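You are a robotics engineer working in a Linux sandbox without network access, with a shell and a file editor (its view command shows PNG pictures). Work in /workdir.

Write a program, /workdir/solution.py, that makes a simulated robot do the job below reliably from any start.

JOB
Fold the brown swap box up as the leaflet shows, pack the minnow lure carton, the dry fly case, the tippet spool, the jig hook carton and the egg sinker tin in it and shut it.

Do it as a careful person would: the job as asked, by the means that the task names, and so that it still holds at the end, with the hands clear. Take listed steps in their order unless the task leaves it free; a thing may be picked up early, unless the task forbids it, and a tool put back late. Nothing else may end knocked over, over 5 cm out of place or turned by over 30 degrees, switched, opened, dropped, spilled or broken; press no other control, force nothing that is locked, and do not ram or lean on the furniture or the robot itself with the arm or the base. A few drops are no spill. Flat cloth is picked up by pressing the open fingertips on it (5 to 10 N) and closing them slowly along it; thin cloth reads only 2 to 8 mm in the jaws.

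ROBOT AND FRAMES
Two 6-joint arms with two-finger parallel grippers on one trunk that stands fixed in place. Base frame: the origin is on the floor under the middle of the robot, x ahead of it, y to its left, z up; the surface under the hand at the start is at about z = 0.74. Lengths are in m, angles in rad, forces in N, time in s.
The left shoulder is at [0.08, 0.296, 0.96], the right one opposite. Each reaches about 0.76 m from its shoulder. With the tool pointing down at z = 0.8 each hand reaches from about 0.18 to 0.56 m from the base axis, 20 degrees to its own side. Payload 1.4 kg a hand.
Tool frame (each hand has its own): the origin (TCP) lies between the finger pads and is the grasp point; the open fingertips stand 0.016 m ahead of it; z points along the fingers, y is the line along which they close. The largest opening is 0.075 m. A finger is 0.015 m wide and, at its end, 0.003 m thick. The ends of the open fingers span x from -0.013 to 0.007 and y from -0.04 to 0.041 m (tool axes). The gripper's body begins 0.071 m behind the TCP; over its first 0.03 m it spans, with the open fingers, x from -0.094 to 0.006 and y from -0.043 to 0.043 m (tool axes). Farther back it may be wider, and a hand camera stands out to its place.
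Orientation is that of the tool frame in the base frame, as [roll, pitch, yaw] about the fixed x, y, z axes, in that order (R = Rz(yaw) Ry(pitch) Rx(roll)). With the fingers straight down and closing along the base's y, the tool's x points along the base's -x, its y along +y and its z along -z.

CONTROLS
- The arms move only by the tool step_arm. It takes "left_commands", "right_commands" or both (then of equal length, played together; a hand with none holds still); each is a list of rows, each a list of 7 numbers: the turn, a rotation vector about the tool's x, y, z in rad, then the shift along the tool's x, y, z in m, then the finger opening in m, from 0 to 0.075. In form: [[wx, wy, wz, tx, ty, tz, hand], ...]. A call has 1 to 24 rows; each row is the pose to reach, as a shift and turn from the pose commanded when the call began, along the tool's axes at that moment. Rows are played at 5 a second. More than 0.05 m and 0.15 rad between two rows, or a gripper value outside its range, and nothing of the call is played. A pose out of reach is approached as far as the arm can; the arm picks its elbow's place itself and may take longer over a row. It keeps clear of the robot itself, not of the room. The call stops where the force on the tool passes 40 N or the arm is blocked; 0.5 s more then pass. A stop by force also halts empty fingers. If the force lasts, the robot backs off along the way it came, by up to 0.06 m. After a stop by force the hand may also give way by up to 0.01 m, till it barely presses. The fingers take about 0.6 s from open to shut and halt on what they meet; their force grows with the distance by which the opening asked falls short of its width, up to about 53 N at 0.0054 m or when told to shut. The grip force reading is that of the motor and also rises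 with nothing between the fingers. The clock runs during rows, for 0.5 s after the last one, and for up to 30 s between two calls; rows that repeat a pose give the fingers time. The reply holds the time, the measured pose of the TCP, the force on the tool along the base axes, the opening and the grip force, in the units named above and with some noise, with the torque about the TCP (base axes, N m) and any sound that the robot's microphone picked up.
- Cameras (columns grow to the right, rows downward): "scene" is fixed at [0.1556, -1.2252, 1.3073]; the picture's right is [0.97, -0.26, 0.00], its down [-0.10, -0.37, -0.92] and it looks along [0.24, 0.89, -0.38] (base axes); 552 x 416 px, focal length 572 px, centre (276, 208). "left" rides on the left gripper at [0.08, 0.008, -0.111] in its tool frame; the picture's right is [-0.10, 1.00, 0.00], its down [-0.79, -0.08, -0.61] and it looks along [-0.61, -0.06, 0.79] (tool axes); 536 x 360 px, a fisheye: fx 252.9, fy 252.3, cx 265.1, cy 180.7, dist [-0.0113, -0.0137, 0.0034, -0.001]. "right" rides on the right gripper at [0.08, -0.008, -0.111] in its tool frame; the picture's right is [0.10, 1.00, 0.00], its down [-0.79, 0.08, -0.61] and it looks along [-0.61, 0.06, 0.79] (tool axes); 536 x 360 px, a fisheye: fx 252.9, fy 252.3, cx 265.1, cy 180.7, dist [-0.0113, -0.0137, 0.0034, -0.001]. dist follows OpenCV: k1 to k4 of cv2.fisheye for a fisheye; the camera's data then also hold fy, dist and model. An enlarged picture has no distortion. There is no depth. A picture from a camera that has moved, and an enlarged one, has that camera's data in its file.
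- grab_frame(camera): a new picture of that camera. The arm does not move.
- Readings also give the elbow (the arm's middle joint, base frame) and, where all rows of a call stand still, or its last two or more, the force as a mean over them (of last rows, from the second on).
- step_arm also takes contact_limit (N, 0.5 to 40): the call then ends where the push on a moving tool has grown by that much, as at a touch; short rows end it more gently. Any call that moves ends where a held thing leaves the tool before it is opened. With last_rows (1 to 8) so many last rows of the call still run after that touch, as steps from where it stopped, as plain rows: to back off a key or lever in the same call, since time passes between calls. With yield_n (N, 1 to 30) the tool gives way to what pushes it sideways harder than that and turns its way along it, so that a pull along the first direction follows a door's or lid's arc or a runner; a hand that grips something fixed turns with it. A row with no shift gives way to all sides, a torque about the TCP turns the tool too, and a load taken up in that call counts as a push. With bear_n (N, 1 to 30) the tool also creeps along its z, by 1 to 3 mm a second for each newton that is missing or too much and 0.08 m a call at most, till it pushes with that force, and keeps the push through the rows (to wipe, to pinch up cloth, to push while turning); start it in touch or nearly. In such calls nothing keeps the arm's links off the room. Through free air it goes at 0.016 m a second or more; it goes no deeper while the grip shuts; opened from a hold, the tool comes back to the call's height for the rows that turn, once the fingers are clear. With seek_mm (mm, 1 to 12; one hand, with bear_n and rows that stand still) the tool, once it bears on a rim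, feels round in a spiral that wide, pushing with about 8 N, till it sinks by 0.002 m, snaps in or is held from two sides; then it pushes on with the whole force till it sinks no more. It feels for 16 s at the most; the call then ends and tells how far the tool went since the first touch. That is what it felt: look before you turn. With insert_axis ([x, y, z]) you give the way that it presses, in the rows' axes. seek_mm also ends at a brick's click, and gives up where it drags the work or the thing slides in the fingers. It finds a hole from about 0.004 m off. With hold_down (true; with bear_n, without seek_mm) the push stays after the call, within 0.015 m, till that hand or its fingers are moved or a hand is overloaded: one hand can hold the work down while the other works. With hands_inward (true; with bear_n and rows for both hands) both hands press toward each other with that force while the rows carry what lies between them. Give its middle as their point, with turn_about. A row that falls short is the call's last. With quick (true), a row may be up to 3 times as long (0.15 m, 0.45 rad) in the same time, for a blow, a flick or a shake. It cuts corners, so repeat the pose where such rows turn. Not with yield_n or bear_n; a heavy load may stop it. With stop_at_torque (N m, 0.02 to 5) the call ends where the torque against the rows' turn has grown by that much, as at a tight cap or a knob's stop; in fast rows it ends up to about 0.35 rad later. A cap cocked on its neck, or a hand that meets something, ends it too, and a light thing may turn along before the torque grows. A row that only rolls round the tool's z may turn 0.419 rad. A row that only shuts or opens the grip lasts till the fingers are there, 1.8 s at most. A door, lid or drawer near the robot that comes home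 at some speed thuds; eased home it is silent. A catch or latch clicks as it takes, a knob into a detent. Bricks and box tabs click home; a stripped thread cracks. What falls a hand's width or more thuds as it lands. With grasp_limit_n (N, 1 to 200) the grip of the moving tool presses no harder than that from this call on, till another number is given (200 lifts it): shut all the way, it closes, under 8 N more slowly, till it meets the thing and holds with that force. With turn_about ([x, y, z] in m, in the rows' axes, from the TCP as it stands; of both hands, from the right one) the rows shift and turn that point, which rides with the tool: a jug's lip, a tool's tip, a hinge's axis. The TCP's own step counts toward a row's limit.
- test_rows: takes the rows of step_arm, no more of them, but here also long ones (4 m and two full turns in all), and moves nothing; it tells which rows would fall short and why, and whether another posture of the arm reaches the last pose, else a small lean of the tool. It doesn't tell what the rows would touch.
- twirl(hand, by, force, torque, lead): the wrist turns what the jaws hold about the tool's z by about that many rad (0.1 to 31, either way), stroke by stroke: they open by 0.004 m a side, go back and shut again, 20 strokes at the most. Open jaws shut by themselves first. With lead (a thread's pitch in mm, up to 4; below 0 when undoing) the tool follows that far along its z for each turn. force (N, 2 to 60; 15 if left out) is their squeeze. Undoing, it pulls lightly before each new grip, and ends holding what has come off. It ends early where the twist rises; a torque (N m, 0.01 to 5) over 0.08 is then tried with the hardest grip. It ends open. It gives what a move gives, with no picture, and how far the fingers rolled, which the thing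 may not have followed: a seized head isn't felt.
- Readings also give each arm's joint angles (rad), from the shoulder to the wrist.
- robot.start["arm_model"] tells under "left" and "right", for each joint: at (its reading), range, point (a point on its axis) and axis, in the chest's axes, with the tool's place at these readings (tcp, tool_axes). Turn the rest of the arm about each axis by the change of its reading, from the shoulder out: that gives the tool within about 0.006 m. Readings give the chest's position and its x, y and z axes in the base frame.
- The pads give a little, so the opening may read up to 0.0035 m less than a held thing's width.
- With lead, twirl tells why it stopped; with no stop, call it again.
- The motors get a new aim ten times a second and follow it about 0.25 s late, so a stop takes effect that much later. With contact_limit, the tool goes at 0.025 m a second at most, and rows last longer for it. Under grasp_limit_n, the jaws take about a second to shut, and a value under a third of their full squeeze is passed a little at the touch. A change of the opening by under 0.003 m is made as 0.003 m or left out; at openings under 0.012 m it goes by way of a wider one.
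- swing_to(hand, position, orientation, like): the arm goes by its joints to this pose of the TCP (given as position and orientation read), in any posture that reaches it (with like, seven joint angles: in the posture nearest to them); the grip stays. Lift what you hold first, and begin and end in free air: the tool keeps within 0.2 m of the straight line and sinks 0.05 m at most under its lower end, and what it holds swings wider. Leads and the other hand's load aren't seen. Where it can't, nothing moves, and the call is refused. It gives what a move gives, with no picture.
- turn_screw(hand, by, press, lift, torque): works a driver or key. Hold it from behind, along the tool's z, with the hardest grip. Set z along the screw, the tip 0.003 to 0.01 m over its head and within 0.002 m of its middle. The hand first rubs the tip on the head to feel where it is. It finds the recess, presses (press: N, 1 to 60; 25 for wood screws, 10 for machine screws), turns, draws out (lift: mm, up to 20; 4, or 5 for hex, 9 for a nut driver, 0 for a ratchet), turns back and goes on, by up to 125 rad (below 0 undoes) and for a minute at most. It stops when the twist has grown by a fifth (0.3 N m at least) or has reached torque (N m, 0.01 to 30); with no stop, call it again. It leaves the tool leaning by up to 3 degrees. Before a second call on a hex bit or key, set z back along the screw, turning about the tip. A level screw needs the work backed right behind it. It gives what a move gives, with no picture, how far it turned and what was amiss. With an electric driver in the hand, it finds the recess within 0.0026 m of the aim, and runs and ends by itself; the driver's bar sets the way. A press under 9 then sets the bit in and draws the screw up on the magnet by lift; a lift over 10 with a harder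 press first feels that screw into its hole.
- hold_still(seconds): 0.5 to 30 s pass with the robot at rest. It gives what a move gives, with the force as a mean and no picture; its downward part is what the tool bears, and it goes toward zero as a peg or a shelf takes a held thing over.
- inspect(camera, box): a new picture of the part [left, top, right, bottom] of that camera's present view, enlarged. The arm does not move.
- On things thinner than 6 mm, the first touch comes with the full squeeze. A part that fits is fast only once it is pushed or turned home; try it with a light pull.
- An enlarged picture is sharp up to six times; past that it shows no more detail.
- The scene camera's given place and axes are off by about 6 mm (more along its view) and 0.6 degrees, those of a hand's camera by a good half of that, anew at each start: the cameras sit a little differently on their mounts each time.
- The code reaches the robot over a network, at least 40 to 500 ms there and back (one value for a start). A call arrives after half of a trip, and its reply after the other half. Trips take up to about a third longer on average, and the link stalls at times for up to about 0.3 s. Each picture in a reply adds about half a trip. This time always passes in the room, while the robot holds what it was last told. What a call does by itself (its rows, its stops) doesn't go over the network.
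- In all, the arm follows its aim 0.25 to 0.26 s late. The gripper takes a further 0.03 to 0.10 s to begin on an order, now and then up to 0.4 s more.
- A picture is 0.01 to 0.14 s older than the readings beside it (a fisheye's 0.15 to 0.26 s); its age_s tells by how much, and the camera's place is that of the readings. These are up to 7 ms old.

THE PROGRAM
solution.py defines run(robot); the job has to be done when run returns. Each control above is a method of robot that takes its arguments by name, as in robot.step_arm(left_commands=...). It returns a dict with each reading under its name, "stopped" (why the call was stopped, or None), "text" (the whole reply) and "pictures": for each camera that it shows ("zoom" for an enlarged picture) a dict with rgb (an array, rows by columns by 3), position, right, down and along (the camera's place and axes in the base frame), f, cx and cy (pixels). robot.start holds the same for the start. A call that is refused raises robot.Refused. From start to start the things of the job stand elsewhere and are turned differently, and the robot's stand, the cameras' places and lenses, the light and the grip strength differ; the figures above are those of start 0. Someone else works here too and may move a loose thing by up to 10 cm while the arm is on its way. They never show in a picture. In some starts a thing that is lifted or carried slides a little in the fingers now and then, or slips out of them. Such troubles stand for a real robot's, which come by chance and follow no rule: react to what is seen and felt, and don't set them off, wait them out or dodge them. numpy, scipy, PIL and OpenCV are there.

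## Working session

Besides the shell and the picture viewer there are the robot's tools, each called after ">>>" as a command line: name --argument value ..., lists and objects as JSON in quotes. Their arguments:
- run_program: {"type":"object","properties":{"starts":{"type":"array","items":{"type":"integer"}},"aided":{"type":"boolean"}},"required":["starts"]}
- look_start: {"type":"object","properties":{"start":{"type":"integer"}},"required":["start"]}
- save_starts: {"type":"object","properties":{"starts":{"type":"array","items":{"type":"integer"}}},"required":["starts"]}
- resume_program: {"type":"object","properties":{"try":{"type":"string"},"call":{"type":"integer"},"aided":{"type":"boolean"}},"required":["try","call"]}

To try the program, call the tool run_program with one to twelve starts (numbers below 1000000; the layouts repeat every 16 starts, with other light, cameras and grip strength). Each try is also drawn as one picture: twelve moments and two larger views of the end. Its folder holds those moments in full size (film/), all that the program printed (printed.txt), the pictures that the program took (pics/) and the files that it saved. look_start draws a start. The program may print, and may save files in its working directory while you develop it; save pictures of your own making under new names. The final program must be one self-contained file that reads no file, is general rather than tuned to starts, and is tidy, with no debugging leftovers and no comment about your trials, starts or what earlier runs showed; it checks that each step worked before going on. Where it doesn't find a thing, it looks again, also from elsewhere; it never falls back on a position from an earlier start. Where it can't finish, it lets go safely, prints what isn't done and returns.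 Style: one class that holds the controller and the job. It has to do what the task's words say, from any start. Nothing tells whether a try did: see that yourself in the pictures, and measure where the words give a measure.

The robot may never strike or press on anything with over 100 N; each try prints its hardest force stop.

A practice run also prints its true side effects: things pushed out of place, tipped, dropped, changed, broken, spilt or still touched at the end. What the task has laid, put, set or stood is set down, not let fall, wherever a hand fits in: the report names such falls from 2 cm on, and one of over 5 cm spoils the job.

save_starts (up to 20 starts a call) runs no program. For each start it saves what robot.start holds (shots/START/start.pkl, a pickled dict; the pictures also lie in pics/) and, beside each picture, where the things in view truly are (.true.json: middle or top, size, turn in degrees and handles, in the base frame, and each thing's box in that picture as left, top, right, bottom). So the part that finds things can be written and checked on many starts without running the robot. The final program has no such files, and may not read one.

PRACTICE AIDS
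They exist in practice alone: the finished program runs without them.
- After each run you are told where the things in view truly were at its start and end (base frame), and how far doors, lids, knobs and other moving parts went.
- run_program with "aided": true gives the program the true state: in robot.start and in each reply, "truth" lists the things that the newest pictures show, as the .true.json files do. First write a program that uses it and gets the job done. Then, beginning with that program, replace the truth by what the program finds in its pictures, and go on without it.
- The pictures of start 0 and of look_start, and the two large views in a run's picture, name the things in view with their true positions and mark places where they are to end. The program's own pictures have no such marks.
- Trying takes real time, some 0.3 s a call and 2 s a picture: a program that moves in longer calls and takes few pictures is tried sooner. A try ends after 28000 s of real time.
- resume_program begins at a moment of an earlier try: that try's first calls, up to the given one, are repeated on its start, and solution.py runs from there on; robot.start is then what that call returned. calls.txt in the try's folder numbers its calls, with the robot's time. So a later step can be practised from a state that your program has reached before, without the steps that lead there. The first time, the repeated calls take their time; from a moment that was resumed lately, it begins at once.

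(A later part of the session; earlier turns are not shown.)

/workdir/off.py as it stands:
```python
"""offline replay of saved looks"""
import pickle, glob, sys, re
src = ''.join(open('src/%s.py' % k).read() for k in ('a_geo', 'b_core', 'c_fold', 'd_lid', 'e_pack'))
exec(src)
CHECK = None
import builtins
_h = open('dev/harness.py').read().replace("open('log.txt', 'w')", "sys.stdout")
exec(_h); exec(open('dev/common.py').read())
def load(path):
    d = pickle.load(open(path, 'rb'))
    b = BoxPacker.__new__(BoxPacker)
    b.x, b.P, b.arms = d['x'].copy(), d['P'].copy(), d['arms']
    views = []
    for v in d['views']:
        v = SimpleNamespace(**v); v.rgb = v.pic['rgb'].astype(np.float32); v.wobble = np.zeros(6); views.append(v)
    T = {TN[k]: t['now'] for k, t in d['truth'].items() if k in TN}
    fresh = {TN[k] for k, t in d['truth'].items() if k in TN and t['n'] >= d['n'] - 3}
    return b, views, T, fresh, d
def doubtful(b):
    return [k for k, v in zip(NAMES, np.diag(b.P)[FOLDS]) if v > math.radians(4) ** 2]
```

```bash
cd /workdir && tail -c +29001 src/b_core.py; cat dev/harness.py dev/common.py
```

```text
t, 0.04, 0.12)) & self.unhidden(view, uv) & self.in_sight(view, eye, points)
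        keep[keep] = cast(turns, shifts, eye, (points - 0.002 * outward)[keep]).min(0) > 1 - 0.0015 / np.linalg.norm(points[keep] - eye, axis=1)
        panel, cut, points, outward, normal, uv, n, gain = (a[keep] for a in (panel, cut, points, outward, normal, uv, n, gain))
        gain = gain @ axes.T
        width = np.where(cut, -CARD * (gain * normal).sum(1), 0)
        behind = cast(turns, shifts, eye, points + 0.006 * outward - CARD * normal * (width > 0)[:, None]).min(0)
        on_table = cut & np.isinf(behind) & (points[:, 2] < self.x[2] + 0.007) & (normal[:, 2] > 0.9)
        margin = 4 + math.ceil(max(width.max(initial=0), 0))
        d = np.arange(-math.ceil(reach) - 4, math.ceil(reach) + margin + 0.01, 0.5)
        side = np.c_[n[:, 1], -n[:, 0]] * np.clip(0.002 * np.linalg.norm(gain, axis=1), 1, 4)[:, None]
        colour = sum(sample(view.rgb, (uv + k * side)[:, None] + n[:, None] * d[:, None]) for k in (-1, -.5, 0, .5, 1)) / 5 \
            if len(uv) else np.zeros((0, len(d), 3))
        slope = 2 * ndimage.gaussian_filter1d(colour, 2 * max(0.65, reach / 8), axis=1, order=1)
        fall, steep = -slope[..., 0], np.linalg.norm(slope, axis=2) / 1.6
        inside = np.roll(colour, 4, 1)
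        brown = np.clip(((inside[..., 0] - inside[..., 1:].max(2)) / (inside.sum(2) + 30) + 0.02) / 0.03, 0.1, 1)
        later = np.minimum(np.arange(len(d)) + np.round(2 * np.maximum(width, 0)).astype(int)[:, None], len(d) - 1)
        second = np.where(np.isinf(behind)[:, None], 0.4 * np.take_along_axis(steep, later, 1), -np.take_along_axis(fall, later, 1))
        score = brown * np.where(on_table[:, None], fall, np.where(width[:, None] > 1.2, fall + second, steep))
        J = np.c_[np.cross(gain, points - eye), -gain] @ twist
        J[:, BOX] = np.c_[gain, np.cross(points - self.x[:3], gain)]
        pivots = np.einsum("pij,pj->pi", turns, [p.pivot for p in PANELS.values()]) + shifts
        hinges = np.einsum("pij,pj->pi", turns, [p.axis for p in PANELS.values()])
        J[:, FOLDS] = ANCESTRY[panel] * np.einsum("npi,ni->np", np.cross(hinges, points[:, None] - pivots), gain)
        spread = np.where(on_table, 0.8, np.hypot(1.2, 0.0012 * np.linalg.norm(gain, axis=1)) * np.where(cut, 1, 1.5))
        use = ~(cut & (np.abs(behind - 1) < 0.04) & (normal[:, 2] > 0.9) & (points[:, 2] < self.x[2] + 0.007))
        return SimpleNamespace(d=d, score=np.where(np.abs(d) <= reach + 0.75, score, 0)[use], J=J[use], spread=spread[use],
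                               uv=uv[use], n=n[use], points=points[use], outline=np.isinf(behind)[use])

    def box_edges(self, view, reach, panels):
        edges = view.edges = self.edge_profiles(view, reach, panels)
        k = np.where(np.abs(edges.d) <= reach + 0.25, edges.score, -1e9).argmax(1)
        a, b, c = (edges.score[np.arange(len(k)), k + i] for i in (-1, 0, 1))
        offset = edges.d[k] + 0.25 * np.clip((a - c) / np.minimum(a - 2 * b + c, -1e-9), -1, 1)
        view.good = good = (b >= a) & (b >= c) & (b > 5 / max(1, reach / 6))
        return edges.J[good], offset[good], edges.spread[good]

    def top_view(self, view, xs, ys, z):
        """A picture laid onto a level plane, and which of it is seen."""
        eye, axes, _ = self.camera(view)
        grid = np.stack([*np.meshgrid(xs, ys, indexing="ij"), np.full((len(xs), len(ys)), z)], -1)
        uv = project(view.pic, (grid - eye) @ axes)
        return sample(view.rgb, uv), self.unhidden(view, uv)

    def find_blank(self, views):
        """Rough place of the flat blank: where its shape best covers card colour and leaves other colours around."""
        cell = 0.005
        xs, ys = np.arange(-0.1, 1.1, cell), np.arange(-1.0, 0.8, cell)
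        evidence = np.zeros((len(xs), len(ys)), np.float32)
        for view in views:
            top, seen = self.top_view(view, xs, ys, TABLE + CARD)
            red, green, blue = np.moveaxis(top, 2, 0)
            warm = np.clip((red - blue) / (top.sum(2) + 30), -0.1, 0.1) + 2 * np.clip((red - green) / (top.sum(2) + 30), -0.1, 0)
            warm += 0.05 * np.log(red + 20)
            evidence += seen * np.clip((warm - np.median(warm[seen])) / 0.08, -1.5, 1)
        best = (-np.inf,)
        for yaw in range(-30, 31, 3):
            shape = np.zeros((141, 141), np.uint8)
            for panel in PANELS.values():
                cv2.fillPoly(shape, [np.round((panel.outline @ rz(yaw)[:2, :2].T)[:, ::-1] / cell + 70).astype(np.int32)], 1)
            rim = cv2.dilate(shape, np.ones((9, 9), np.uint8)) - shape
            inside = shape - 0.7 * cv2.erode(shape, np.ones((11, 11), np.uint8))
            score = cv2.matchTemplate(evidence, (inside / inside.sum() - rim / rim.sum()).astype(np.float32), cv2.TM_CCORR)
            i, j = np.unravel_index(score.argmax(), score.shape)
            best = max(best, (score[i, j], xs[i + 70], ys[j + 70], yaw))
        self.x[[0, 1, 5]] = best[1], best[2], math.radians(best[3])
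        return best[0]

    def likely_places(self, views, span, panels=None):
        """Places of the box, up to a span from the estimate, at which its outline best parts card colour from others."""
        shifts, turns = np.arange(-span, span + 0.001, 0.004), np.arange(-250 * min(span, 0.12), 250 * min(span, 0.12) + 1, 2)
        grid = np.stack([*np.meshgrid(shifts, shifts, indexing="ij"), np.zeros((len(shifts),) * 2)], -1).reshape(-1, 1, 3)
        score, origin = np.zeros((len(turns), len(grid))), self.x[:3]
        for view in views:
            edges, (eye, axes, _) = self.edge_profiles(view, 1, panels), self.camera(view)
            points, n = edges.points[edges.outline][::2], edges.n[edges.outline][::2]
            if len(points) > 5:
                width = 0.003 * view.pic["f"] / np.linalg.norm(points - eye, axis=1)[:, None]
                smooth = cv2.GaussianBlur(view.rgb, (0, 0), 0.5 * width.mean())
                warmth = smooth @ np.float32([1.5, -1, -0.5]) / (smooth.sum(2) + 30)
                for k, turn in enumerate(turns):
                    uv = project(view.pic, ((points - origin) @ rz(turn).T + origin - eye + grid) @ axes)
                    contrast = sample(warmth, uv - width * n) - sample(warmth, uv + width * n)
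                    score[k] += (np.clip(contrast / 0.12, -1, 1) * self.unhidden(view, uv)).sum(1)
        score = (score - 100 * np.linalg.norm(grid[:, 0], axis=1) - 0.2 * np.abs(turns)[:, None]).reshape(len(turns), len(shifts), -1)
        peaks = np.argwhere(score == ndimage.maximum_filter(score, 5))
        peaks = sorted(peaks, key=lambda peak: -score[tuple(peak)])[:3]
        return [self.x[[0, 1, 5]] + (shifts[i], shifts[j], math.radians(turns[k])) for k, i, j in peaks]

    def likely_angles(self, views, ranges):
        """Angles of some creases, within their ranges, at which the box's edges agree best with the pictures."""
        k, step = [FOLDS.start + NAMES.index(name) for name in ranges], 0.04 * len(ranges)
        grid = np.stack(np.meshgrid(*[np.arange(math.radians(low), math.radians(high) + step / 2, step)
                                      for low, _, high in ranges.values()], indexing="ij"), -1)
        score = np.zeros(grid.shape[:-1])
        for cell in np.ndindex(score.shape):
            self.x[k] = grid[cell]
            for view in views:
                edges = self.edge_profiles(view, 5 * len(k))
                play = np.minimum(1.5 + np.abs(edges.J[:, k]).max(1) * step / 2, 5 * len(k))
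                peaks = edges.score * (edges.score == ndimage.maximum_filter1d(edges.score, 9))
                strength = np.where(np.abs(edges.d) <= play[:, None], peaks, 0).max(1, initial=0)
                score[cell] += (np.clip(strength * len(k) / 10 - 0.2, 0, 1) - 0.35 - 0.02 * play).sum()
        peaks = sorted(map(tuple, np.argwhere(score == ndimage.maximum_filter(score, 3))), key=lambda cell: -score[cell])
        return [np.degrees(grid[cell]) for cell in peaks[:2 * len(k) + 1]]

    def fit_box(self, view, least=0.5, place=None, panels=None):
        """Fit the box in a picture; keep the result only if enough of its edges agree. Tells how many did, of how many."""
        x, P = self.x.copy(), self.P.copy()
        J = self.edge_profiles(view, 1, panels).J[:, :STATES]
        if len(J) < 30:
            return vec(0, 0)
        doubt = np.sqrt(np.einsum("ni,ij,nj->n", J, P, J)).mean() if place is None else 2
        residuals = self.fit(view, lambda view, reach: self.box_edges(view, reach, panels),
                             [r for r in (24, 14, 8) if r < 4 * doubt + 5] + [4, 2.5, 2.5], place)
        count = vec((np.abs(residuals) < view.edges.spread[view.good]).sum(), len(view.good))
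        if count[0] < least * count[1]:
            self.x, self.P = x, P
        return count

    def match(self, views, span, ranges):
        """Find the box within a span of its estimate, and some creases within their ranges. Tells the share of its edges
        that agree, and by how many edges these angles beat quite different ones."""
        def attempt(place, angles, panels=None):
            self.x, self.P, count = x.copy(), P.copy(), vec(0, 0)
            self.x[[0, 1, 5]] = place
            for name, angle in zip(ranges, angles):
                self.expect(name, angle, 2)
            for view in views:
                view.wobble = np.zeros(6)
                self.loosen(0.002, 1)
                count += self.fit_box(view, 0.5 if panels is None else 0.3, panels=panels)
            angles = vec(*map(self.angle, ranges))
            return SimpleNamespace(x=self.x, P=self.P, angles=angles, share=count[0] / max(count[1], 60),
                                   score=count[0] - 0.5 * count[1] - min(4, np.abs(angles - usual).sum() / 4))

        x, P, usual, tries = self.x.copy(), self.P.copy(), [angle for _, angle, _ in ranges.values()], []
        sure = ~ANCESTRY[:, [NAMES.index(name) for name in ranges]].any(1)
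        for place in self.likely_places(views, span, sure):
            options = [usual]
            if ranges:
                place = attempt(place, usual, sure).x[[0, 1, 5]]
                options += self.likely_angles(views, ranges)
            tries += [attempt(place, angles) for angles in options]
            best = max(tries, key=lambda one: one.score)
            if best.share > 0.8:
                break
        self.x, self.P = (best.x, best.P) if best.share > AGREEING else (x, P)
        return best.share, best.score - max((one.score for one in tries if np.abs(one.angles - best.angles).sum() > 10), default=-np.inf)

    def doubts(self):
        """The ranges of the creases that were last looked for, unless they have been folded beyond them since."""
        return {name: (low, self.angle(name), high) for name, (low, _, high) in self.last_ranges.items() if low - 3 < self.angle(name) < high + 3}

    def look(self, *hands, **ranges):
        """Bring the estimate up to date from the scene camera and some hands' cameras; for one or two creases that have
        changed, give the least, the usual and the greatest angle. Where that isn't clear, search wider, then from elsewhere."""
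        self.loosen(0.004, 2)
        self.last_ranges = ranges or self.last_ranges
        for name, (_, usual, _) in ranges.items():
            self.expect(name, usual, 2)
        for attempt in range(3):
            views = [self.zoom(self.world((0, -0.05, 0.04)), 0.26 + 0.05 * attempt)] + [self.shoot(hand) for hand in hands]
            share, lead = self.match(views, 0.016, ranges)
            if share <= AGREEING:
                self.loosen(0.02, 8)
                share, lead = self.match(views, 0.11, ranges)
            if share > AGREEING and (lead > 6 or attempt or not hands):
                return
            spot = self.crease(min(ranges)).point if share > AGREEING else self.world((0, 0.06 * attempt - 0.03, 0))
            ranges = self.doubts()
            for hand in hands:
                self.oversee(hand, spot, 0.12)
        raise Failed("the box is not to be made out")

    def oversee(self, hand, point, least, turn=0, tilt=0, sway=0):
        """Go to the nearest pose in free air, from some distance on, in which a hand's camera has a point between
        the open fingers. Tells whether there is one."""
        room, (x, y, _) = self.surroundings(hand), point - self.arms[hand].points[0]
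        for distance in least + np.arange(0, 0.13, 0.02):
            steep = max(tilt, np.clip((math.hypot(x, y) + 0.5 * distance - 0.48) / 0.0045, 0, 50))
            R = rz(math.degrees(math.atan2(y, x))) @ ry(-steep) @ rx(sway) @ rz(turn) @ DOWN
            q, reach = self.solve(hand, point - distance * R[:, 2], R)
            if reach > 0.03 and room(q, OPEN) > 0.03:
                try:
                    self.swing(hand, pose(point - distance * R[:, 2], R, OPEN))
                    return True
                except Failed:
                    pass
        return False

    def calibrate(self, hand):
        """Learn an arm's errors from pictures of the blank in several postures."""
        def agrees(place=None):
            agree, count = self.fit_box(view, 0.7, place)
            return agree >= max(30, 0.7 * count)

        if hand in self.calibrated:
            return
        self.withdraw(OTHER[hand])
        mount, agreed, side = ARM[hand].mount, 0, np.sign(PARK[hand][1])
        for x, y, distance, turn, tilt, sway in (
                (-.02, 0, .13, 0, 0, 0), (-.02, -.02, .08, 60, 20, 25), (0, .03, .08, 95, 10, -25), (.06, .03, .13, 0, 40, 0),
                (0, .01, .06, -50, 20, -30), (-.03, .05, .1, -90, 0, 20), (-.03, .03, .04, 0, 10, 0), (.02, .07, .07, -60, 0, 0),
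                (.02, .07, .07, 60, 0, 0), (.04, .05, .1, 20, 0, -20), (.04, .05, .1, -20, 0, 20)):
            if agreed < 7 and self.oversee(hand, self.world((x, side * y, 0)), distance, turn, tilt, sway):
                view = self.shoot(hand)
                self.fit(view, self.finger_edges, [14, 8, 4, 2, 2] if self.P[mount, mount][4, 4] > 0.001 ** 2 else [2, 2])
                if agrees():
                    agreed += 1
                else:
                    self.look()
                    agreed += any(map(agrees, [None] + self.likely_places([view], 0.04)))
        if agreed < 3:
            raise Failed("the %s hand's camera does not make out the blank" % hand)
        self.calibrated.add(hand)

    def find(self):
        """Find the flat blank, first in the pictures at hand, then from above."""
        views = [self.view(camera, self.robot.start["pictures"][camera]) for camera in ("scene", "right")]
        x, P = self.x.copy(), self.P.copy()
        for spot in ((0.42, -0.2), (0.42, -0.35), (0.42, -0.05)):
            for rough in (views, views[:1], views[1:]):
                self.x, self.P = x.copy(), P.copy()
                self.find_blank(rough)
                self.home = self.x[:3].copy()
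                counts = sum(self.fit_box(view, 0.7) for view in views[::-1])
                if counts[0] > 0.8 * max(counts[1], 150):
                    self.home = self.x[:3].copy()
                    return
            self.move("right", pose(vec(*spot, 0.95), lean(0, 20), OPEN))
            views = [self.view("scene", self.robot.grab_frame(camera="scene")["pictures"]["scene"]), self.shoot("right")]
        raise Failed("the blank is not in sight")


import pickle, base64, zlib, time, traceback
np.set_printoptions(suppress=True, linewidth=200)
RECS = []; T0 = time.time()
LOG = open('log.txt', 'w')
def log(*a):
    print(*a, file=LOG, flush=True)
class Counter:
    def __init__(s, r, n):
        s.r = r; s.n = n; s.start = r.start; s.Refused = r.Refused; s.truth = {}; s.t = 0; s.pics = 0; s.last = r.start
        s.eat(r.start)
    def eat(s, r):
        for t in r.get('truth') or []:
            s.truth[t['name'].replace('brown swap box ', '')] = dict(t, n=s.n)
    def __getattr__(s, k):
        f = getattr(s.r, k)
        def g(**a):
            s.n += 1
            r = f(**a); s.eat(r); s.t = r.get('time_s', s.t)
            if 'left_position' in r: s.last = r
            txt = r['text']
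            if r.get('stopped'): log('#', s.n, 'STOP', r['stopped'][:90])
            odd = [l for l in txt.split('\n') if not l.startswith(('time_s', 'left_', 'right_', 'chest', 'left joints', 'right joints', 'truth', 'stops so far', 'stopped in')) and l.strip()]
            odd = [l for l in odd if 'joints allow' not in l and len(l) > (0 if k not in ('inspect', 'grab_frame') else 90)]
            if odd: log('#', s.n, 'TEXT', [l[:260] for l in odd])
            return r
        return g
class Dev(BoxPacker):
    def __init__(s, robot):
        s.raw = robot
        if CHECK:
            d = pickle.loads(zlib.decompress(base64.b85decode(CHECK)))
            s.robot = Counter(robot, d.pop('n')); s.robot.truth = d.pop('truth'); s.__dict__.update(d)
            for a in s.arms.values(): rest_pose(a)
            s.__dict__.setdefault('home', vec(.4, -.09, TABLE)); s.__dict__.setdefault('clicked', False); s.__dict__.setdefault('last_ranges', {})
        else:
            BoxPacker.__init__(s, Counter(robot, 0))
    def note(s, reply):
        for h, a in s.arms.items():
            RECS.append((h, a.q_sent.copy(), a.q.copy(), a.force.copy(), vec(*reply[h + '_wrist_torque']), s.robot.n, a.gap, a.wrench.copy()))
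    def rec(s, h):
        a = s.arms[h]; RECS.append((h, a.q_sent.copy(), a.q.copy(), a.force.copy(), vec(*s.robot.last[h + '_wrist_torque'])))
        pickle.dump(RECS, open('recs.pkl', 'wb'))
    def mark(s, name):
        s.send({'right': [(s.arms['right'].q_sent, s.arms['right'].grip)]})
        d = {k: v for k, v in s.__dict__.items() if k not in ('robot', 'raw')}
        d['n'] = s.robot.n; d['truth'] = s.robot.truth
        pickle.dump(d, open('ck_%s.pkl' % name, 'wb')); log('MARK', name, s.robot.n, s.robot.t, 'real %.0f cpu %.0f' % (time.time() - T0, time.process_time()))
    def show(s, h, tag='', finger=0):
        p = s.finger(h, finger); a = s.arms[h]
        log('#', s.robot.n, tag, h, 't', s.robot.t, 'tip', (s.local(p) * 1e3).round(1), 'miss', (s.miss(h) * 1e3).round(1), np.degrees(unrot(s.tool(h)[1] @ s.aimed(h)[1].T)).round(1), 'F', a.force, 'gap', a.gap, 'grip', s.robot.last[h + '_grip_force'])
    def angles(s, tag=''):
        T = s.robot.truth; n = max(t['n'] for t in T.values()) if T else 0
        b = T.get('brown swap box')
        log('   ', tag, ' '.join('%s %.0f' % (TN.get(k, k), t['now']) for k, t in sorted(T.items()) if 'now' in t and t['n'] == n and abs(t['now']) > .6), b and (b['centre'], b['yaw'], b['tilt']))
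    def snap(s, tag='', at=(0, 0, .02), half=.2):
        if not hasattr(s, 'scenepic'):
            s.scenepic = {k: v for k, v in s.robot.grab_frame(camera='scene')['pictures']['scene'].items() if k != 'rgb'}
        pic = s.scenepic
        Q = (s.world(at) - pic['position']) @ np.c_[pic['right'], pic['down'], pic['along']]
        u, v = project(pic, Q); w = half * pic['f'] / Q[2]
        r = s.robot.inspect(camera='scene', box=[int(max(0, u - w)), int(max(0, v - w * .75)), int(min(552, u + w)), int(min(416, v + w * .75))])
        cv2.imwrite('s_%04d_%s.jpg' % (s.robot.n, tag), r['pictures']['zoom']['rgb'][:, :, ::-1])
        s.angles(tag)
    def match(s, views, span, ranges):
        tag = '%04d' % s.robot.n; x0 = s.x.copy()
        pickle.dump(dict(views=[{k: v for k, v in view.__dict__.items() if k not in ('rgb', 'edges')} for view in views], x=s.x, P=s.P, truth=s.robot.truth, n=s.robot.n, arms=s.arms, span=span, ranges=ranges, home=s.home), open('m_%s_%d.pkl' % (tag, span * 1000), 'wb'))
        s.counts = []; r = BoxPacker.match(s, views, span, ranges)
        for view in views: cv2.imwrite('o_%s_%s.jpg' % (tag, view.camera), overlay(s, view))
        T = {TN[k]: t['now'] for k, t in s.robot.truth.items() if k in TN and t['n'] >= s.robot.n - 2}
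        d = s.x - x0
        log('  look', tag, '%.2f' % r[0], 'lead %.0f' % r[1] if ranges else ' '.join('%d/%d' % tuple(c) for c in s.counts[-len(views):]), 'span %d' % (span * 1000) if span > .02 else '', 'd %.0f %.0f %.0f' % (d[0] * 1e3, d[1] * 1e3, np.degrees(d[5])), 'at %.0f %.0f %.0f' % (s.x[0] * 1e3, s.x[1] * 1e3, np.degrees(s.x[5])),
            ' '.join('%s %.0f/%s' % (k, s.angle(k), '%.0f' % T[k] if k in T else '?') for k in NAMES[1:] if abs(s.angle(k) - T.get(k, s.angle(k))) > 7 or k in ranges))
        return r
    def fit_box(s, view, least=.5, place=None, panels=None):
        c = BoxPacker.fit_box(s, view, least, place, panels); s.__dict__.setdefault('counts', []).append(c)
        if least > .6: log('  fit', s.robot.n, view.camera, c)
        return c
    def view(s, camera, pic):
        v = BoxPacker.view(s, camera, pic); v.x0 = s.x.copy(); return v
def overlay(b, view, k=1.5):
    im = cv2.resize(view.pic['rgb'][:, :, ::-1], None, fx=k, fy=k, interpolation=cv2.INTER_CUBIC)
    e = b.edge_profiles(view, 2.5)
    for uv, sc, sp in zip(e.uv, e.score, e.spread):
        j = sc.argmax(); ok = sc[j] > 5 and abs(e.d[j]) < sp + .25
        cv2.circle(im, tuple(np.round(((uv + .5) * k - .5) * 4).astype(int)), 5, (0, 255, 0) if ok else (0, 0, 255), -1, cv2.LINE_AA, 2)
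    return im
def run(robot):
    b = Dev(robot)
    try:
        main(b)
    except Exception:
        log(traceback.format_exc()); print(traceback.format_exc()[-600:])
    pickle.dump(RECS, open('recs.pkl', 'wb'))

TN = {'front wall': 'front', 'wall top': 'top', 'inner wall': 'inner', 'back wall': 'back', 'lid': 'lid', 'lid flap': 'flap'}
for _a, _k in (('right', 'N'), ('left', 'F')):
    TN.update({_a + ' side': 'side' + _k, _a + ' front ear': 'fear' + _k, _a + ' back ear': 'bear' + _k, _a + ' lid wing': 'wing' + _k})
def _probe(s, hand, tag):
    s.show(hand, tag)
    if tag in SNAPS: s.snap(tag, s.local(s.tool(hand)[0]), .15)
Dev.probe = _probe
def _trace(s, h, force):
    a = s.arms[h]
    log('  >', s.robot.n, (s.local(s.finger(h, -1)) * 1e3).round(), 'miss', (s.miss(h) * 1e3).round(), 'ff', force.round(1), 'gap', a.gap, s.robot.last[h + '_grip_force'])
Dev.trace = _trace
Dev.remark = lambda s, *a: None if a[0] == 'fit' and a[2] > 0 else log('  remark', *a)
STEPS = ['find', 'fold_sides', 'fold_ears', 'fold_front', 'fold_back', 'fold_wings', 'pack', 'shut']
def steps(b, last='shut', skip=()):
    for k in STEPS[getattr(b, 'done', 0):STEPS.index(last) + 1]:
        log('=====', k)
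        if k not in skip and b.persist(getattr(b, k)): return log('GAVE UP')
        b.done = STEPS.index(k) + 1; b.mark(k)

def _spotted(s, view, name, score, place):
    if not hasattr(view, 'saved'):
        view.saved = True
        pickle.dump(dict(views=[{k: v for k, v in view.__dict__.items() if k not in ('rgb', 'edges')}], x=s.x, P=s.P, truth=s.robot.truth, n=s.robot.n, arms=s.arms, home=s.home), open('g_%04d.pkl' % s.robot.n, 'wb'))
    t = s.robot.truth.get(name)
    err = '' if place is None or not t else '%s %.0f' % (((place[:2] - t['centre'][:2]) * 1e3).round(), 0 if GOODS[name].round else (place[2] - t['yaw']) % 180 - 90)
    log('  spot', s.robot.n, view.camera[0], name[:6], '%.2f' % score, err, '' if place is None or not s.calibrated else (s.local(vec(*place[:2], 0))[:2] * 1e3).round())
Dev.spotted = _spotted
```

```bash
cd /workdir && cat t28.py; cat ls.sh lq.sh lg.sh; grep -n "locate\|self.goods" src/[bcd]_*.py; ls runs | tail -20
```

```text
"""goods detector on saved views"""
from off import *
from t23 import tile
from multiprocessing import Pool
NM=[n for n in GOODS if len(sys.argv)<2 or n[0] in sys.argv[1]]
def one(f):
    b,views,T,fresh,d=load(f); v=views[0]; b.home=d['home']; b.goods={}
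    if v.camera!='left': return []
    if b.angle('front')>80: b.loosen(.002,1); b.fit_box(v,.6)
    tr=d['truth']; bx=tr['brown swap box']; off=b.x[:2]-bx['centre'][:2]
    if np.linalg.norm(off)>.02: off*=0
    out=[]
    for n in NM:
        t=tr.get(n); sc,sh,pl=b.spot(v,n); tool=b.tool('left')[0][:2]
        tp=vec(*t['centre'][:2])+off; vis=t['n']==d['n'] and np.linalg.norm(tp-tool)<.1
        inbox=np.abs(b.local(vec(*tp,0))[:2]).max()<.1
        vis=vis and b.resemblance(v,np.dstack([likeness(v.rgb,GOODS[n]),b.beside_box(v)]),GOODS[n],vec(*tp,t['yaw']-90)[None],.002)[1][0]>.95
        if pl is None: out.append((f,n,0,9,9,vis,inbox,False,tile(b,v,n,0,vec(*tp,t['yaw']-90),130))); continue
        e=np.linalg.norm(pl[:2]-tp); ey=0 if GOODS[n].round else abs((pl[2]-t['yaw'])%180-90)
        near=np.linalg.norm(pl[:2]-tool)<.17 and sh>.85
        out.append((f,n,sc,e,ey,vis,inbox,near,tile(b,v,n,sc,pl,130)))
    return out
if __name__=='__main__':
    cv2.setNumThreads(1)
    fs=sorted(glob.glob('runs/0[5-9]*/g_*.pkl')); fs=[f for i,f in enumerate(fs) if '056_start10' not in f or i%3==0]
    with Pool(2) as p: R=sum(p.map(one,fs,8),[])
    tiles=[]
    for n in NM:
        for ib in (0,1):
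            r=[x for x in R if x[1]==n and x[6]==ib]; ok=lambda x:x[3]<.011 and x[4]<11
            acc=[x for x in r if x[2]>.55 and x[7]]; bad=[x for x in acc if not ok(x)]; miss=[x for x in r if x[5] and x[2]<=.55]
            g=[x for x in acc if ok(x)]
            print(n[:6],'box' if ib else 'out','acc',len(acc),'bad',len(bad),'missed %d/%d'%(len(miss),sum(x[5] for x in r)),'score',np.percentile([x[2] for x in g],[5,50]).round(2),'err',(np.percentile([x[3] for x in g],[50,95])*1e3).round(1),np.percentile([x[4] for x in g],[50,95]).round(),'false',[round(100*x[2]) for x in sorted(r,key=lambda x:-x[2]) if .035<x[3]<9][:4],'miss',[round(100*x[2]) for x in sorted(miss,key=lambda x:-x[2])][::3],'| bad',' '.join('%.0f:%.0f/%.0f'%(x[2]*100,x[3]*1e3,x[4]) for x in sorted(bad,key=lambda x:-x[2])[:9]))
            tiles+=[x[8] for x in [x for x in bad if x[3]>.018 or x[4]>12][:6]+miss[::max(1,len(miss)//6)][:6]]
    pickle.dump([x[:8] for x in R],open('/tmp/t28.pkl','wb'))
    tiles=tiles[:60]
    while len(tiles)%12: tiles.append(np.zeros((130,130,3),np.uint8))
    if tiles: cv2.imwrite('v/a.jpg',np.vstack([np.hstack(tiles[i:i+12]) for i in range(0,len(tiles),12)]))
#!/bin/sh
# ls.sh run start : short log (troubles only)
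sh lg.sh $1 $2 . 200 | grep "MARK\|TROUBLE\|GAVE\|STOP\|TEXT\|Error\|span\|sync .* False\|arrange -\|fit .* -0.0[0-9]*[5-9]\|look [0-9]* 0\.[0-6]" | sed 's/stopped in row/r/; s/; the command.*//; s/ real.*//' | cut -c1-${3:-130} | awk '/^MARK/{printf "%s %s | ", $2, $3; m=1; next} {if(m)print ""; m=0; print} END{print ""}'
#!/bin/sh
# lq.sh run start [from-regex]: log without dull lines
sh lg.sh $1 $2 . 200 | sed -n "/${3:-.}/,\$p" | grep -v "^ fit \|^Traceback" | grep -v "^ look [0-9]* \(0.9[3-9]\|1.00\) [0-9/ ]* d -\?[0-4] -\?[0-4] -\?[01] at [-0-9 ]*$" | sed 's/ t [0-9.]* tip/ /; s/\[ /[/g; s/ \]/]/g'
#!/bin/sh
# lg.sh run start [regex] [width]
d=$(ls -d runs/$1_start$2); grep -v '^  >' $d/log.txt | grep -v '^ *File\|^ *[~^]*$\|^    [a-z]' | grep -- "${3:-.}" | sed 's/  */ /g' | cut -c1-${4:-170}
src/b_core.py:45:        self.goods = {}
src/c_fold.py:109:        edges = [self.goods[name][1] - thing.length / 2 if name in self.goods else y0 + 0.19 for name, thing in GOODS.items()]
src/c_fold.py:271:        self.locate(*GOODS)
src/d_lid.py:9:        arm, spot = self.arms["left"], vec(-0.05, 0.078, 0.028 if any(map(self.packed, self.goods)) else 0.016)
054_start14
054_start23
054_start31
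054_start8
055_start0
055_start1
055_start14
055_start2
055_start23
055_start8
056_start1
056_start10
056_start11
056_start12
056_start13
056_start3
056_start4
056_start5
056_start6
056_start9
```

```bash
cd /workdir && cat src/c_fold.py
```

```text
    # ------------------------------------------------------------------ holding and shifting

    def crease(self, name, along=0.0, **angles):
        """A point on a crease, its axis, and where its panel points when flat and when folded square;
        the other creases stand as they are, or at the angles given."""
        panel = PANELS[name]
        R, t = panel_frames([math.radians(angles.get(key, self.angle(key))) for key in NAMES])[panel.parent]
        point, R = self.world(R @ (panel.pivot + along * np.abs(panel.axis)) + t, R)
        axis, up = R @ panel.axis, R[:, 2]
        crease = SimpleNamespace(point=point, axis=axis, out=np.cross(up, axis), up=up)
        crease.radial = lambda angle: cos(angle) * crease.out + sin(angle) * up
        crease.onward = lambda angle: cos(angle) * up - sin(angle) * crease.out
        return crease

    def facing(self, R):
        """Tool axes of the box frame in the base frame."""
        return self.box_frame()[1] @ R

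    def press(self, hand, spot, turns, force, gap=0.0):
        """Come down on a spot of the box and bear on it."""
        def paths():
            for R in turns:
                yield [pose(self.world(spot) + rise * UP, self.facing(R), gap, -push * UP)
                       for rise, push in ((0.075, 0), (0.012, 0), (0, 1), (0, 1), (0, force))]

        poses = self.approach(hand, paths)
        self.move(hand, *poses[:2])
        self.move(hand, *poses[2:4], step=0.004)
        if not any(self.move(hand, pose(poses[4].p, force=-share * force * UP)) for share in (1, 0.9, 0.75)):
            raise Failed("the %s hand cannot bear on the box" % hand)

    def hold(self, hand):
        """Pin the base to the table with the shut fingertips, from the hand's own side, unless they pin it."""
        way, y, force = (-1, 0.05, 28) if hand == "left" else (1, -0.045, 20)
        if not self.arms[hand].wrench.any():
            self.withdraw(*HANDS)
            self.press(hand, (0, y, 0.001), [lean(way * heading, tilt, way * roll) for heading, tilt, roll in (
                (80, 35, 80), (70, 35, 45), (65, 36, 20), (60, 40, 0), (65, 46, 20))], force)

    def lift_off(self, hand, gap=None):
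        """Stop pushing, open the fingers if asked to, and rise."""
        self.move(hand, pose())
        if gap:
            self.move(hand, pose(gap=min(OPEN, max(gap, self.arms[hand].gap + 0.01))), pose())
        self.move(hand, pose(self.tool(hand)[0] + 0.06 * UP))

    def withdraw(self, *hands):
        """Take hands off the box and out of the way."""
        for hand in hands:
            arm = self.arms[hand]
            grips = arm.grip == 0 and arm.gap > 0.001
            if grips or arm.wrench.any():
                self.lift_off(hand, 0.03 if grips else None)
        for hand in hands:
            if np.linalg.norm(self.tool(hand)[0] - PARK[hand]) > 0.03:
                self.swing(hand, pose(PARK[hand], DOWN, 0))

    def carried(self, hand, origin, turn, force=(0, 0, 0)):
        """The pose of a hand that the box follows, for the box to stand at another place."""
        (p, R), (here, facing) = self.aimed(hand), self.box_frame()
        return pose(origin + turn @ facing.T @ (p - here), turn @ facing.T @ R, force=force)

    def placed(self, x, y, yaw):
        self.x[[0, 1, 5]] = x, y, math.radians(yaw)
        self.loosen(0.006, 2)

    def drag(self, low, high):
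        """Slide the blank, with two fingertips on its base, to within some distances from the robot, unless it is there."""
        goal = vec((low + high) / 2, self.home[1] - 0.003, self.x[2])
        for attempt in range(6):
            if low < self.x[0] < high and abs(self.x[1] - goal[1]) < 0.015 and abs(self.x[5]) < 0.09 + 0.03 * attempt:
                return
            self.withdraw("left")
            if self.arms["right"].wrench.any():
                self.lift_off("right")
            self.press("right", (0, -0.02, 0.002), [lean(0, tilt) for tilt in (5, 20, 35)], 12, 0.07)
            here, yaw = self.x[:3].copy(), math.degrees(self.x[5])
            push, count = 5 * unit(goal - here) - 12 * UP, 2 + int(max(np.linalg.norm(goal - here) / 0.02, abs(yaw) / 5))
            self.follow("right", [self.carried("right", here + (goal - here) * t, rz(yaw * (1 - t)), push)
                                  for t in (*np.linspace(0, 1, count)[1:], 1)], 16, UP)
            self.placed(*(here + self.tool("right")[0] - self.world((0, -0.02, 0)))[:2], yaw / 3)
            self.move("right", pose(self.tool("right")[0]))
            self.lift_off("right")
            self.look("right")
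        raise Failed("the blank does not slide")

    def grip_paths(self, spots, turns):
        for spot, R in itertools.product(spots, turns):
            yield [pose(self.world(spot) + rise * UP, self.facing(R), 0.034, -push * UP)
                   for rise, push in ((0.075, 0), (0.035, 0), (0, 0), (0, 18))]

    def grip(self, hand, paths, least):
        """Take an upright wall between the fingers and pin the box down with it."""
        for _ in range(3):
            poses = self.approach(hand, paths)
            self.move(hand, *poses[:2])
            self.reach(hand, poses[2], step=0.01, within=0.002)
            self.move(hand, pose(gap=0), pose(), pose())
            if self.arms[hand].gap > least:
                self.move(hand, pose(force=-18 * UP))
                return
            self.lift_off(hand, 0.034)
        raise Failed("the %s hand gets no hold on the box" % hand)

    def limits(self, yaw):
        """How far toward the leaflet (x) and toward the goods and their board (y) the box may stand at a yaw."""
        (x, y, z), (x0, y0, _) = (self.local(self.card_points()) @ rz(yaw).T).T, self.home
        edges = [self.goods[name][1] - thing.length / 2 if name in self.goods else y0 + 0.19 for name, thing in GOODS.items()]
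        edge = min([edge for edge in edges if edge > y0 + 0.17], default=np.inf)
        return vec(x0 + 0.175 - (x - 0.6 * z).max(), min(edge - 0.015 - max(0.115, y[z < 0.035].max()), y0 + 0.19 - y[z < 0.012].max()))

    def arrange(self, hand, yaws, **work):
        """Slide the tray, by the wall that a hand grips, to where the paths that are to follow have room to spare, at one
        of some yaws (the first is preferred), and pin it down again. Tells how much there is to spare."""
        arm, state, (x0, y0) = self.arms[hand], self.x.copy(), self.home[:2]
        here, q = vec(*state[:2], math.degrees(state[5])), arm.q
        usual, near = vec(0.41, min(y0 + 0.05, -0.1), yaws[0]), x0 - (0.115 if hand == "left" else 0.088)
        places = {(min(max(x, near), far), front - y, yaw) for yaw, (far, front) in zip(yaws, map(self.limits, yaws))
                  for x in (0.335, 0.36, 0.385, 0.41, 0.435, 0.46) for y in (0, 0.025, 0.05, 0.08, 0.11) if far > near}
        costs = sorted((np.linalg.norm((place - usual) * (0.05, 0.05, 0.0002)), place) for place in places)
        if min(yaws) - 5 < here[2] < max(yaws) + 5 and here[0] > near - 0.006 and here[1] < self.limits(here[2])[1] + 0.005:
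            costs.insert(0, (0, tuple(here)))
        best = (-np.inf, here)
        for cost, (x, y, yaw) in costs:
            if best[0] > 0.015 - cost:
                break
            held = self.carried(hand, vec(x, y, state[2]), rz(yaw))
            spare = self.best_fit(hand, [[held]])[0]
            arm.q, self.x[[0, 1, 5]] = self.solve(hand, held.p, held.R)[0], (x, y, math.radians(yaw))
            for worker, paths in work.items():
                if spare - cost > best[0]:
                    spare = min(spare, self.best_fit(worker, paths(), 0.015)[0])
            arm.q, self.x = q, state.copy()
            if spare - cost > best[0]:
                best = min(spare, 0.0151) - cost, vec(x, y, yaw)
        self.remark("arrange", round(best[0], 3), best[1].round(3))
        if np.abs(best[1] - here).max() > 1e-6:
            way = [self.carried(hand, vec(x, y, state[2]), rz(yaw)) for x, y, yaw in np.linspace(here, best[1], 5)]
            self.move(hand, *way, pose(force=-18 * UP), step=0.008)
            self.placed(*best[1])
        return best[0]

    # ------------------------------------------------------------------ sides and ears

    def pinch(self, name, harder):
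        """Raise a side a stage farther off the table: one finger stands on the base, the other grips the side's edge
        against it, and the hand rolls about the first."""
        inset, length, start = 0.026, 0.043, max(0.0, self.angle(name))
        dip, end, rest, squeeze = (-3.5, 26, 10, 17) if start < 4 else (-3, 44, 22, 14)

        def path(outer, along, weight, slant):
            def straddle(span, roll, force, gap=None, rise=0.0):
                R, push = axes(-crease.onward(roll), outer * crease.radial(roll)), -force * (UP + slant * crease.out)
                return pose(crease.point - inset * crease.out + rise * UP, R, gap or span, push, at=(0, -outer * span / 2, 0))

            crease, span, bite = self.crease(name, along), inset + length * cos(start), length * sin(start)
            wide = min(OPEN, span + 0.008)
            poses = [straddle(wide, 0, 0, rise=0.045), straddle(wide, 0, 0, rise=0.012 + bite), straddle(wide, dip, 0, rise=0.008),
                     straddle(wide, dip, 1), straddle(wide, dip, weight), straddle(span, dip, weight, span - 0.025)]
            for angle in np.linspace(start, end, 9)[1:]:
                x, z = inset + length * cos(angle), length * sin(angle) - CARD
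                span = math.sqrt(x * x + z * z - bite * bite)
                roll = math.degrees(math.atan2(z, x) - math.atan2(bite, span))
                poses.append(straddle(span, roll, weight, span - 0.025))
            return poses + [straddle(wide, 0.3 * roll, weight / 2), straddle(wide, 0, 0, rise=0.002), straddle(wide, 0, 0, rise=0.055)]

        first, raised = 1 if name == "sideF" else -1, False
        poses = self.approach("right", lambda: (path(outer, along, *load) for load in ((27, 0), (24, 0.12), (21, 0.21))
                                                for along in (-0.055, -0.03) for outer in (first, -first)))
        self.reach("right", *poses[1:3], step=0.01)
        self.move("right", poses[3], poses[3], step=0.003)
        if self.move("right", poses[4], step=0.003) and self.move("right", *[poses[5]] * 6, step=0.003, grasp_limit_n=squeeze + harder):
            self.move("right", *poses[6:-3], step=0.003)
            self.probe("right", "pinch")
            raised = self.arms["right"].gap > poses[-4].gap + 0.012
            self.dwell(8 if raised else 0.5)
            self.move("right", *poses[-3:-1], step=0.004)
        self.move("right", poses[-1], grasp_limit_n=200)
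        self.look("right", **{name: (0, rest if raised else start + 2, 34)})
        return raised

    def lift_side(self, name):
        """Pinch a side up till a finger gets under it, squeezing harder where it slips."""
        slips = 0
        for _ in range(8):
            if self.angle(name) > 15:
                return
            self.withdraw("left")
            slips += not self.pinch(name, 2.5 * min(slips, 2))
        raise Failed("a side does not come off the table")

    def touch(self, crease, R, angle, force=0.0, bite=0.011):
        """The pose in which the shut fingers bear on a side's outer face at an angle, pushing it on."""
        radial, onward = crease.radial(angle), crease.onward(angle)
        finger = R[:, 2] - crease.axis * (R[:, 2] @ crease.axis)
        share, finger = np.linalg.norm(finger), unit(finger)
        face, shape = np.cross(crease.axis, -finger), fingertip(bite) @ R.T
        if finger @ onward > 0:
            tip = crease.point + (0.043 - bite) * radial - (CARD / 2 + (shape[:4] @ onward).max()) * onward
            return pose(tip, R, 0, force * onward)
        tip = crease.point + 0.043 * radial - CARD / 2 * onward + bite * share * finger - (shape[4:] @ face).max() * face
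        tip[2] = max(tip[2], self.x[2] + 0.004)
        push = unit(onward + 2 * face)
        return pose(tip, R, 0, force * push / max(0.45, push @ onward))

    def side_turns(self, hand, crease):
        """Tool axes that lay the back of a finger against a side, leaning away from the other hand, best first."""
        way = -1 if hand == "left" else 1
        for heading, tilt, roll, sway in ((90, 30, 90, 15), (90, 30, 90, 5), (75, 30, 75, 5), (75, 30, 75, -5), (75, 42, 75, 0),
                                          (60, 30, 60, -5), (72, 45, 0, 0), (64, 52, 0, 0), (55, 52, 0, 0)):
            yield rot(crease.axis * -math.radians(sway)) @ self.facing(lean(way * heading, tilt, way * roll))

    def overfold(self, name):
        """Push a side that stands off the table far past square, and keep it there till the crease has set."""
        def paths():
            crease, start = self.crease(name, -0.055), self.angle(name)
            for R in self.side_turns("right", crease):
                outside, done = self.touch(crease, R, start).p + 0.008 * crease.out, self.touch(crease, R, 70)
                yield [*[pose(outside + rise * UP, R, 0) for rise in (0.05, 0.01, 0)], self.touch(crease, R, start, 1),
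                       *[self.touch(crease, R, angle, np.interp(angle - start, (0, 20), (1.5, 6)), np.interp(angle, (70, 130), (0.014, 0.008)))
                         for angle in np.arange(start + 4, 136, 7)], self.touch(crease, R, 146, 14, 0.008),
                       self.touch(crease, R, 130, 2, 0.008), self.touch(crease, R, 100), done, pose(done.p + 0.05 * UP)]

        poses = self.approach("right", paths)
        self.move("right", *poses[:2])
        self.reach("right", poses[2], step=0.005, within=0.002)
        self.move("right", poses[3], step=0.003)
        if self.follow("right", poses[4:-5], 13, lost=0.025):
            self.move("right", poses[-5], step=0.003)
            self.dwell(20)
            self.probe("right", "overfold")
            self.move("right", *poses[-4:], step=0.008)
            for ear in ("fear", "bear"):
                self.expect(ear + name[-1], -6, 3)
            self.look("right", **{name: (15, 85, 92)})
        else:
            self.probe("right", "half")
            self.move("right", pose(self.tool("right")[0]), step=0.005)
            self.lift_off("right")
            self.look("right", **{name: (0, self.angle(name), 90)})

    def square_side(self, hand, name, along):
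        """Nudge a side that has sagged outward upright again."""
        def paths():
            crease, start = self.crease(name, along), min(self.angle(name), 85) - 15
            for R in self.side_turns(hand, crease):
                poses = [self.touch(crease, R, angle, force) for angle, force in ((start, 0), (85, 1), (96, 2), (start, 0))]
                above = pose(poses[0].p + 0.05 * UP, R, 0)
                yield [above, *poses, above]

        self.move(hand, *self.approach(hand, paths), step=0.007)
        self.expect(name, 86, 3)
        self.look(hand)

    def stand_blank(self, side):
        """Slide the blank to where the hands have room at its far side, clear of the leaflet, or at its near side."""
        x0, y0, _ = self.home
        far = max(x0 - 0.09, min(0.41 + 0.25 * min(0, y0 + 0.19), x0 + 0.025))
        self.drag(*((max(far - 0.03, x0 - 0.11), far) if side == "F" else (0.388, min(0.415, x0 + 0.055))))

    def fold_sides(self):
        self.calibrate("right")
        if np.linalg.norm(self.x[:3] - self.home) < 0.03 and "left" not in self.calibrated:
            self.home = self.x[:3].copy()
        if self.home[0] > 0.43 and self.angle("sideN") < 15:
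            self.drag(self.home[0] - 0.025, self.home[0] + 0.015)
            self.lift_side("sideN")
        self.stand_blank("F")
        self.calibrate("left")
        self.locate(*GOODS)
        for k in "FN":
            for attempt in range(5):
                if self.angle("side" + k) > (78 if attempt else 70):
                    break
                self.stand_blank(k)
                self.lift_side("side" + k)
                self.hold("left")
                self.overfold("side" + k)
            else:
                raise Failed("a side does not stay up")

    def fold_ear(self, hand, name):
        """Swing an ear in with the shut fingers, and past square so that it stays."""
        def path(heading, tilt, roll, sway):
            crease = self.crease(name, -0.005 * np.sign(PANELS[name].pivot[0]))
            inward, start = unit(crease.up * (1, 1, 0)), min(self.angle(name), 60) - 18

            def against(angle, force=0.0, off=0.0, rise=0.0):
                radial, onward = crease.radial(angle), crease.onward(angle)
                R = rot(np.cross(inward, UP) * math.radians(sway) * cos(angle)) @ self.facing(lean(heading, tilt, roll))
                shape = fingertip(0.023 / -R[2, 2]) @ R.T
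                weights = np.exp((shape @ onward - (shape @ onward).max()) / 0.003)
                radius = np.interp(angle, (50, 115), (0.044, 0.031)) - weights @ shape @ radial / weights.sum()
                tip = crease.point + radius * radial + rise * UP - (CARD / 2 + off + (shape @ onward).max()) * onward
                return pose(tip, R, 0, force * onward)

            return [*[against(start, 0, 0.008, rise) for rise in (0.06, 0.02, 0)],
                    *[against(angle, 1.2) for angle in np.linspace(start, 152 + 2 * attempt, 13)],
                    *[against(angle) for angle in (118, 94, 70)], against(70, rise=0.07)]

        way, side = -1 if hand == "left" else 1, "side" + name[-1]
        turns = [(85, 30, 85, 12), (80, 30, 80, 6), (75, 35, 75, 0), (65, 35, 65, 0)]
        turns += [(55, 30, 55, 0)] if side == "sideN" else [(75, 35, 0, 0), (72, 45, 0, 0), (66, 52, 0, 0), (55, 52, 0, 0)]
        for attempt in range(5):
            if self.angle(name) > (88 if name.startswith("bear") else 81) - 2 * attempt:
                return
            self.stand_blank(name[-1])
            self.hold(OTHER[hand])
            poses = self.approach(hand, lambda: (path(way * heading, tilt, way * roll, sway) for heading, tilt, roll, sway in turns))
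            self.move(hand, *poses[:2])
            self.move(hand, *poses[2:-4], step=0.006)
            self.dwell(20)
            self.probe(hand, "ear")
            self.move(hand, *poses[-4:], step=0.01)
            self.expect(side, self.angle(side) - 3, 4)
            self.look(hand, **{name: (-20, 89, 100)})
        raise Failed("an ear does not stay in")

    def fold_ears(self):
        for hand, name in (("right", "bearN"), ("right", "bearF"), ("left", "fearF")):
            self.fold_ear(hand, name)
        self.hold("right")
        self.square_side("left", "sideF", 0.05)
        self.fold_ear("left", "fearN")

    # ------------------------------------------------------------------ the front wall

    def on_panel(self, name, point, **angles):
        """Where a point of the flat blank comes to lie, and its panel's normal, if some creases had other angles."""
        R, t = panel_frames([math.radians(angles.get(key, self.angle(key))) for key in NAMES])[name]
        point, R = self.world(R @ point + t, R)
        return point, R[:, 2]

    def grip_side(self):
        self.withdraw("left")
        self.lift_off("right", 0.034)
        self.grip("right", lambda: self.grip_paths([(-0.1015, -0.025, 0.0135)], [lean(90, tilt, 90) for tilt in (36, 30, 20, 10)]), 0.001)
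        self.expect("sideN", 90, 1)

    def under_front(self, R, angle, radius, force=0.0, ahead=0.0):
        """The pose in which the shut fingers lift the front wall from outside."""
        crease = self.crease("front")
        tip = crease.point + radius * crease.radial(angle) - 0.002 * crease.onward(angle) + ahead * crease.out
        return pose(tip, R, 0, force * crease.onward(angle))

    def lifting_paths(self):
        """Ways to get a finger under the front wall and swing it up."""
        span = 0.075 if self.angle("top") + self.angle("inner") < 45 else 0.038
        for pitch in (0, 10, 20, 30):
            R = self.facing(rx(-40) @ ry(-pitch) @ DOWN)
            yield [self.under_front(R, 38, 0.155), self.under_front(R, 19, 0.124), self.under_front(R, 18, span - 0.005),
                   *[self.under_front(R, angle, min(span, np.interp(angle, (18, 60), (0.075, 0.05))), 0.5 + angle / 40) for angle in range(25, 96, 10)],
                   self.under_front(R, 60, 0.06), self.under_front(R, 60, 0.07, ahead=0.05)]

    def raise_front(self):
        """Lift the blank by its near side, get a finger under the front wall and raise it."""
        poses = self.approach("left", self.lifting_paths)
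        spot, R = self.aimed("right")
        self.move("left", *poses[:2])
        self.move("right", pose(), pose(spot + 0.04 * UP, rot(self.crease("front").axis * 0.12) @ R), step=0.01)
        self.move("left", poses[2], step=0.01)
        self.probe("left", "under")
        self.move("right", pose(spot, R), pose(force=-20 * UP), step=0.008)
        self.move("left", *poses[3:-2], step=0.005)
        self.probe("left", "upright")
        self.move("left", *poses[-2:], step=0.012)
        self.relax(2, "top", "inner")
        self.look("left", front=(0, 44, 60))

    def roll_paths(self):
        """Ways to stand the front wall up and turn its upper part over the ears, between the fingers."""
        def over(bend):
            top = np.interp(bend, (0, 20, 105, 150, 180), (0, 10, 95, 97, 80))
            tip, normal = self.on_panel("inner", vec(0, np.interp(bend, (50, 100), (0.157, 0.16)), 0), front=90, top=top, inner=bend - top)
            tilt, ahead = np.interp(bend, (0, 70, 90, 130, 170), (40, 35, 28, 18, 0)), self.box_frame()[1][:, 1]
            gap = np.interp(bend, (15, 60), (0, 1)) * (np.interp(bend, (60, 80), (0.094, 0.083)) - self.local(tip)[1]) / cos(tilt)
            force = np.interp(bend, (0, 30), (2, 6)) * normal if bend < 65 else \
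                -np.interp(bend, (100, 120, 150), (6, 7, 3)) * UP - np.interp(bend, (60, 80, 120, 150), (0, 4, 4, 1)) * ahead
            return pose(tip, self.facing(rx(-tilt) @ ry(-pitch) @ DOWN), gap, force, finger=-1)

        def sprung(angle, back=0.0, force=0.0):
            held, turn = over(bent), rot(crease.axis * math.radians(angle - 90))
            tip = crease.point + turn @ (held.p - back * held.R[:, 2] - crease.point)
            return pose(tip, turn @ held.R, held.gap + 0.012 * (force == 0), force * crease.onward(angle), finger=-1)

        crease, start = self.crease("front"), min(self.angle("front"), 80)
        bent = np.clip(self.angle("top") + self.angle("inner") - 25, 60, 110)
        for pitch in (0, 10, 20, 30, 38):
            R = self.facing(rx(-40) @ ry(-pitch) @ DOWN)
            if self.angle("top") + self.angle("inner") < 55:
                bends, poses = range(0, 141, 10), [self.under_front(R, start, 0.075, ahead=0.045)]
                poses += [self.under_front(R, angle, radius, force) for angle, radius, force in (
                    (start, 0.06, 0), (start / 2 + 45, 0.052, 1.5), (95, 0.05, 2.9), (86, 0.05, 0.5), (86, 0.074, 0.5))]
            else:
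                bends, poses = np.maximum(range(0, 141, 10), bent), [sprung(start, 0.06), sprung(start)]
                poses += [sprung(angle, force=5) for angle in np.linspace(start, 90, 4)]
            yield [*poses, *map(over, bends), *[pose(self.world((0, 0.078, 0.004)), self.facing(rx(tilt) @ ry(-pitch) @ DOWN), 0.01) for tilt in (0, 6)]]

    def roll_front(self):
        poses = self.approach("left", self.roll_paths)
        self.move("left", *poses[:6], step=0.006)
        self.follow("left", poses[6:13])
        self.follow("left", poses[13:-2], limit=14, guided=self.box_frame()[1][:, 1])
        return poses[-2].R

    def lock_front(self, R):
        """Slide the fingers down both walls to the base, squeeze the walls together there and rock the hand,
        which works the inner one down, till its tabs click."""
        across, foot, gap = self.box_frame()[1][:, 0], self.world((0, 0.083, 0.004)), 0.029
        for tilt in (3, 6, 6, 8, 4, 8, 6, 8, 4, 8, 6, 8):
            self.move("left", pose(gap=gap), *[pose(foot, R, gap, -13 * UP, finger=1)] * 3, step=0.008)
            self.probe("left", "down")
            spot = self.world((0, 0.078, 0.004))
            self.move("left", *[pose(spot, R, 0, -8 * UP)] * 4, *[pose(spot, rot(across * math.radians(tilt)) @ R, 0, -8 * UP)] * 3)
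            self.probe("left", "squeeze")
            if self.clicked or self.arms["left"].gap < 0.005:
                break
            gap = 0.018 if self.arms["left"].gap < 0.012 else 0.029
        self.move("left", pose(R=R))
        self.lift_off("left", 0.03)

    def fold_front(self):
        self.clicked = self.clicked and self.angle("front") > 30
        for attempt in range(6):
            if self.clicked:
                break
            if self.arms["right"].gap < 0.001 or not self.arms["right"].wrench.any():
                self.grip_side()
            paths = self.lifting_paths if self.angle("front") < 30 else self.roll_paths
            if self.best_fit("left", paths())[0] < 0 or self.x[0] < self.home[0] - 0.094:
                self.withdraw("left")
                self.arrange("right", YAWS, left=paths)
            if self.angle("sideF") < 79:
                self.square_side("left", "sideF", 0.02)
            if self.angle("front") < 30:
                self.raise_front()
                continue
            self.lock_front(self.roll_front())
            if not self.clicked:
                self.expect("top", 52, 1)
                self.relax(5, "sideF")
                self.look("left", front=(10, 55, 92), inner=(-50, 65, 130))
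        if not self.clicked:
            raise Failed("the front wall does not lock")
        for name, angle in dict(front=90, top=81, inner=98, fearF=90, fearN=90, sideF=89.5, sideN=89.5).items():
            self.expect(name, angle, 0.5)
        self.withdraw("right")
        self.press("left", (0, 0.078, 0.045), [lean(-45, tilt, -80) for tilt in (10, 25, 40)], 22)
        self.lift_off("left")
```

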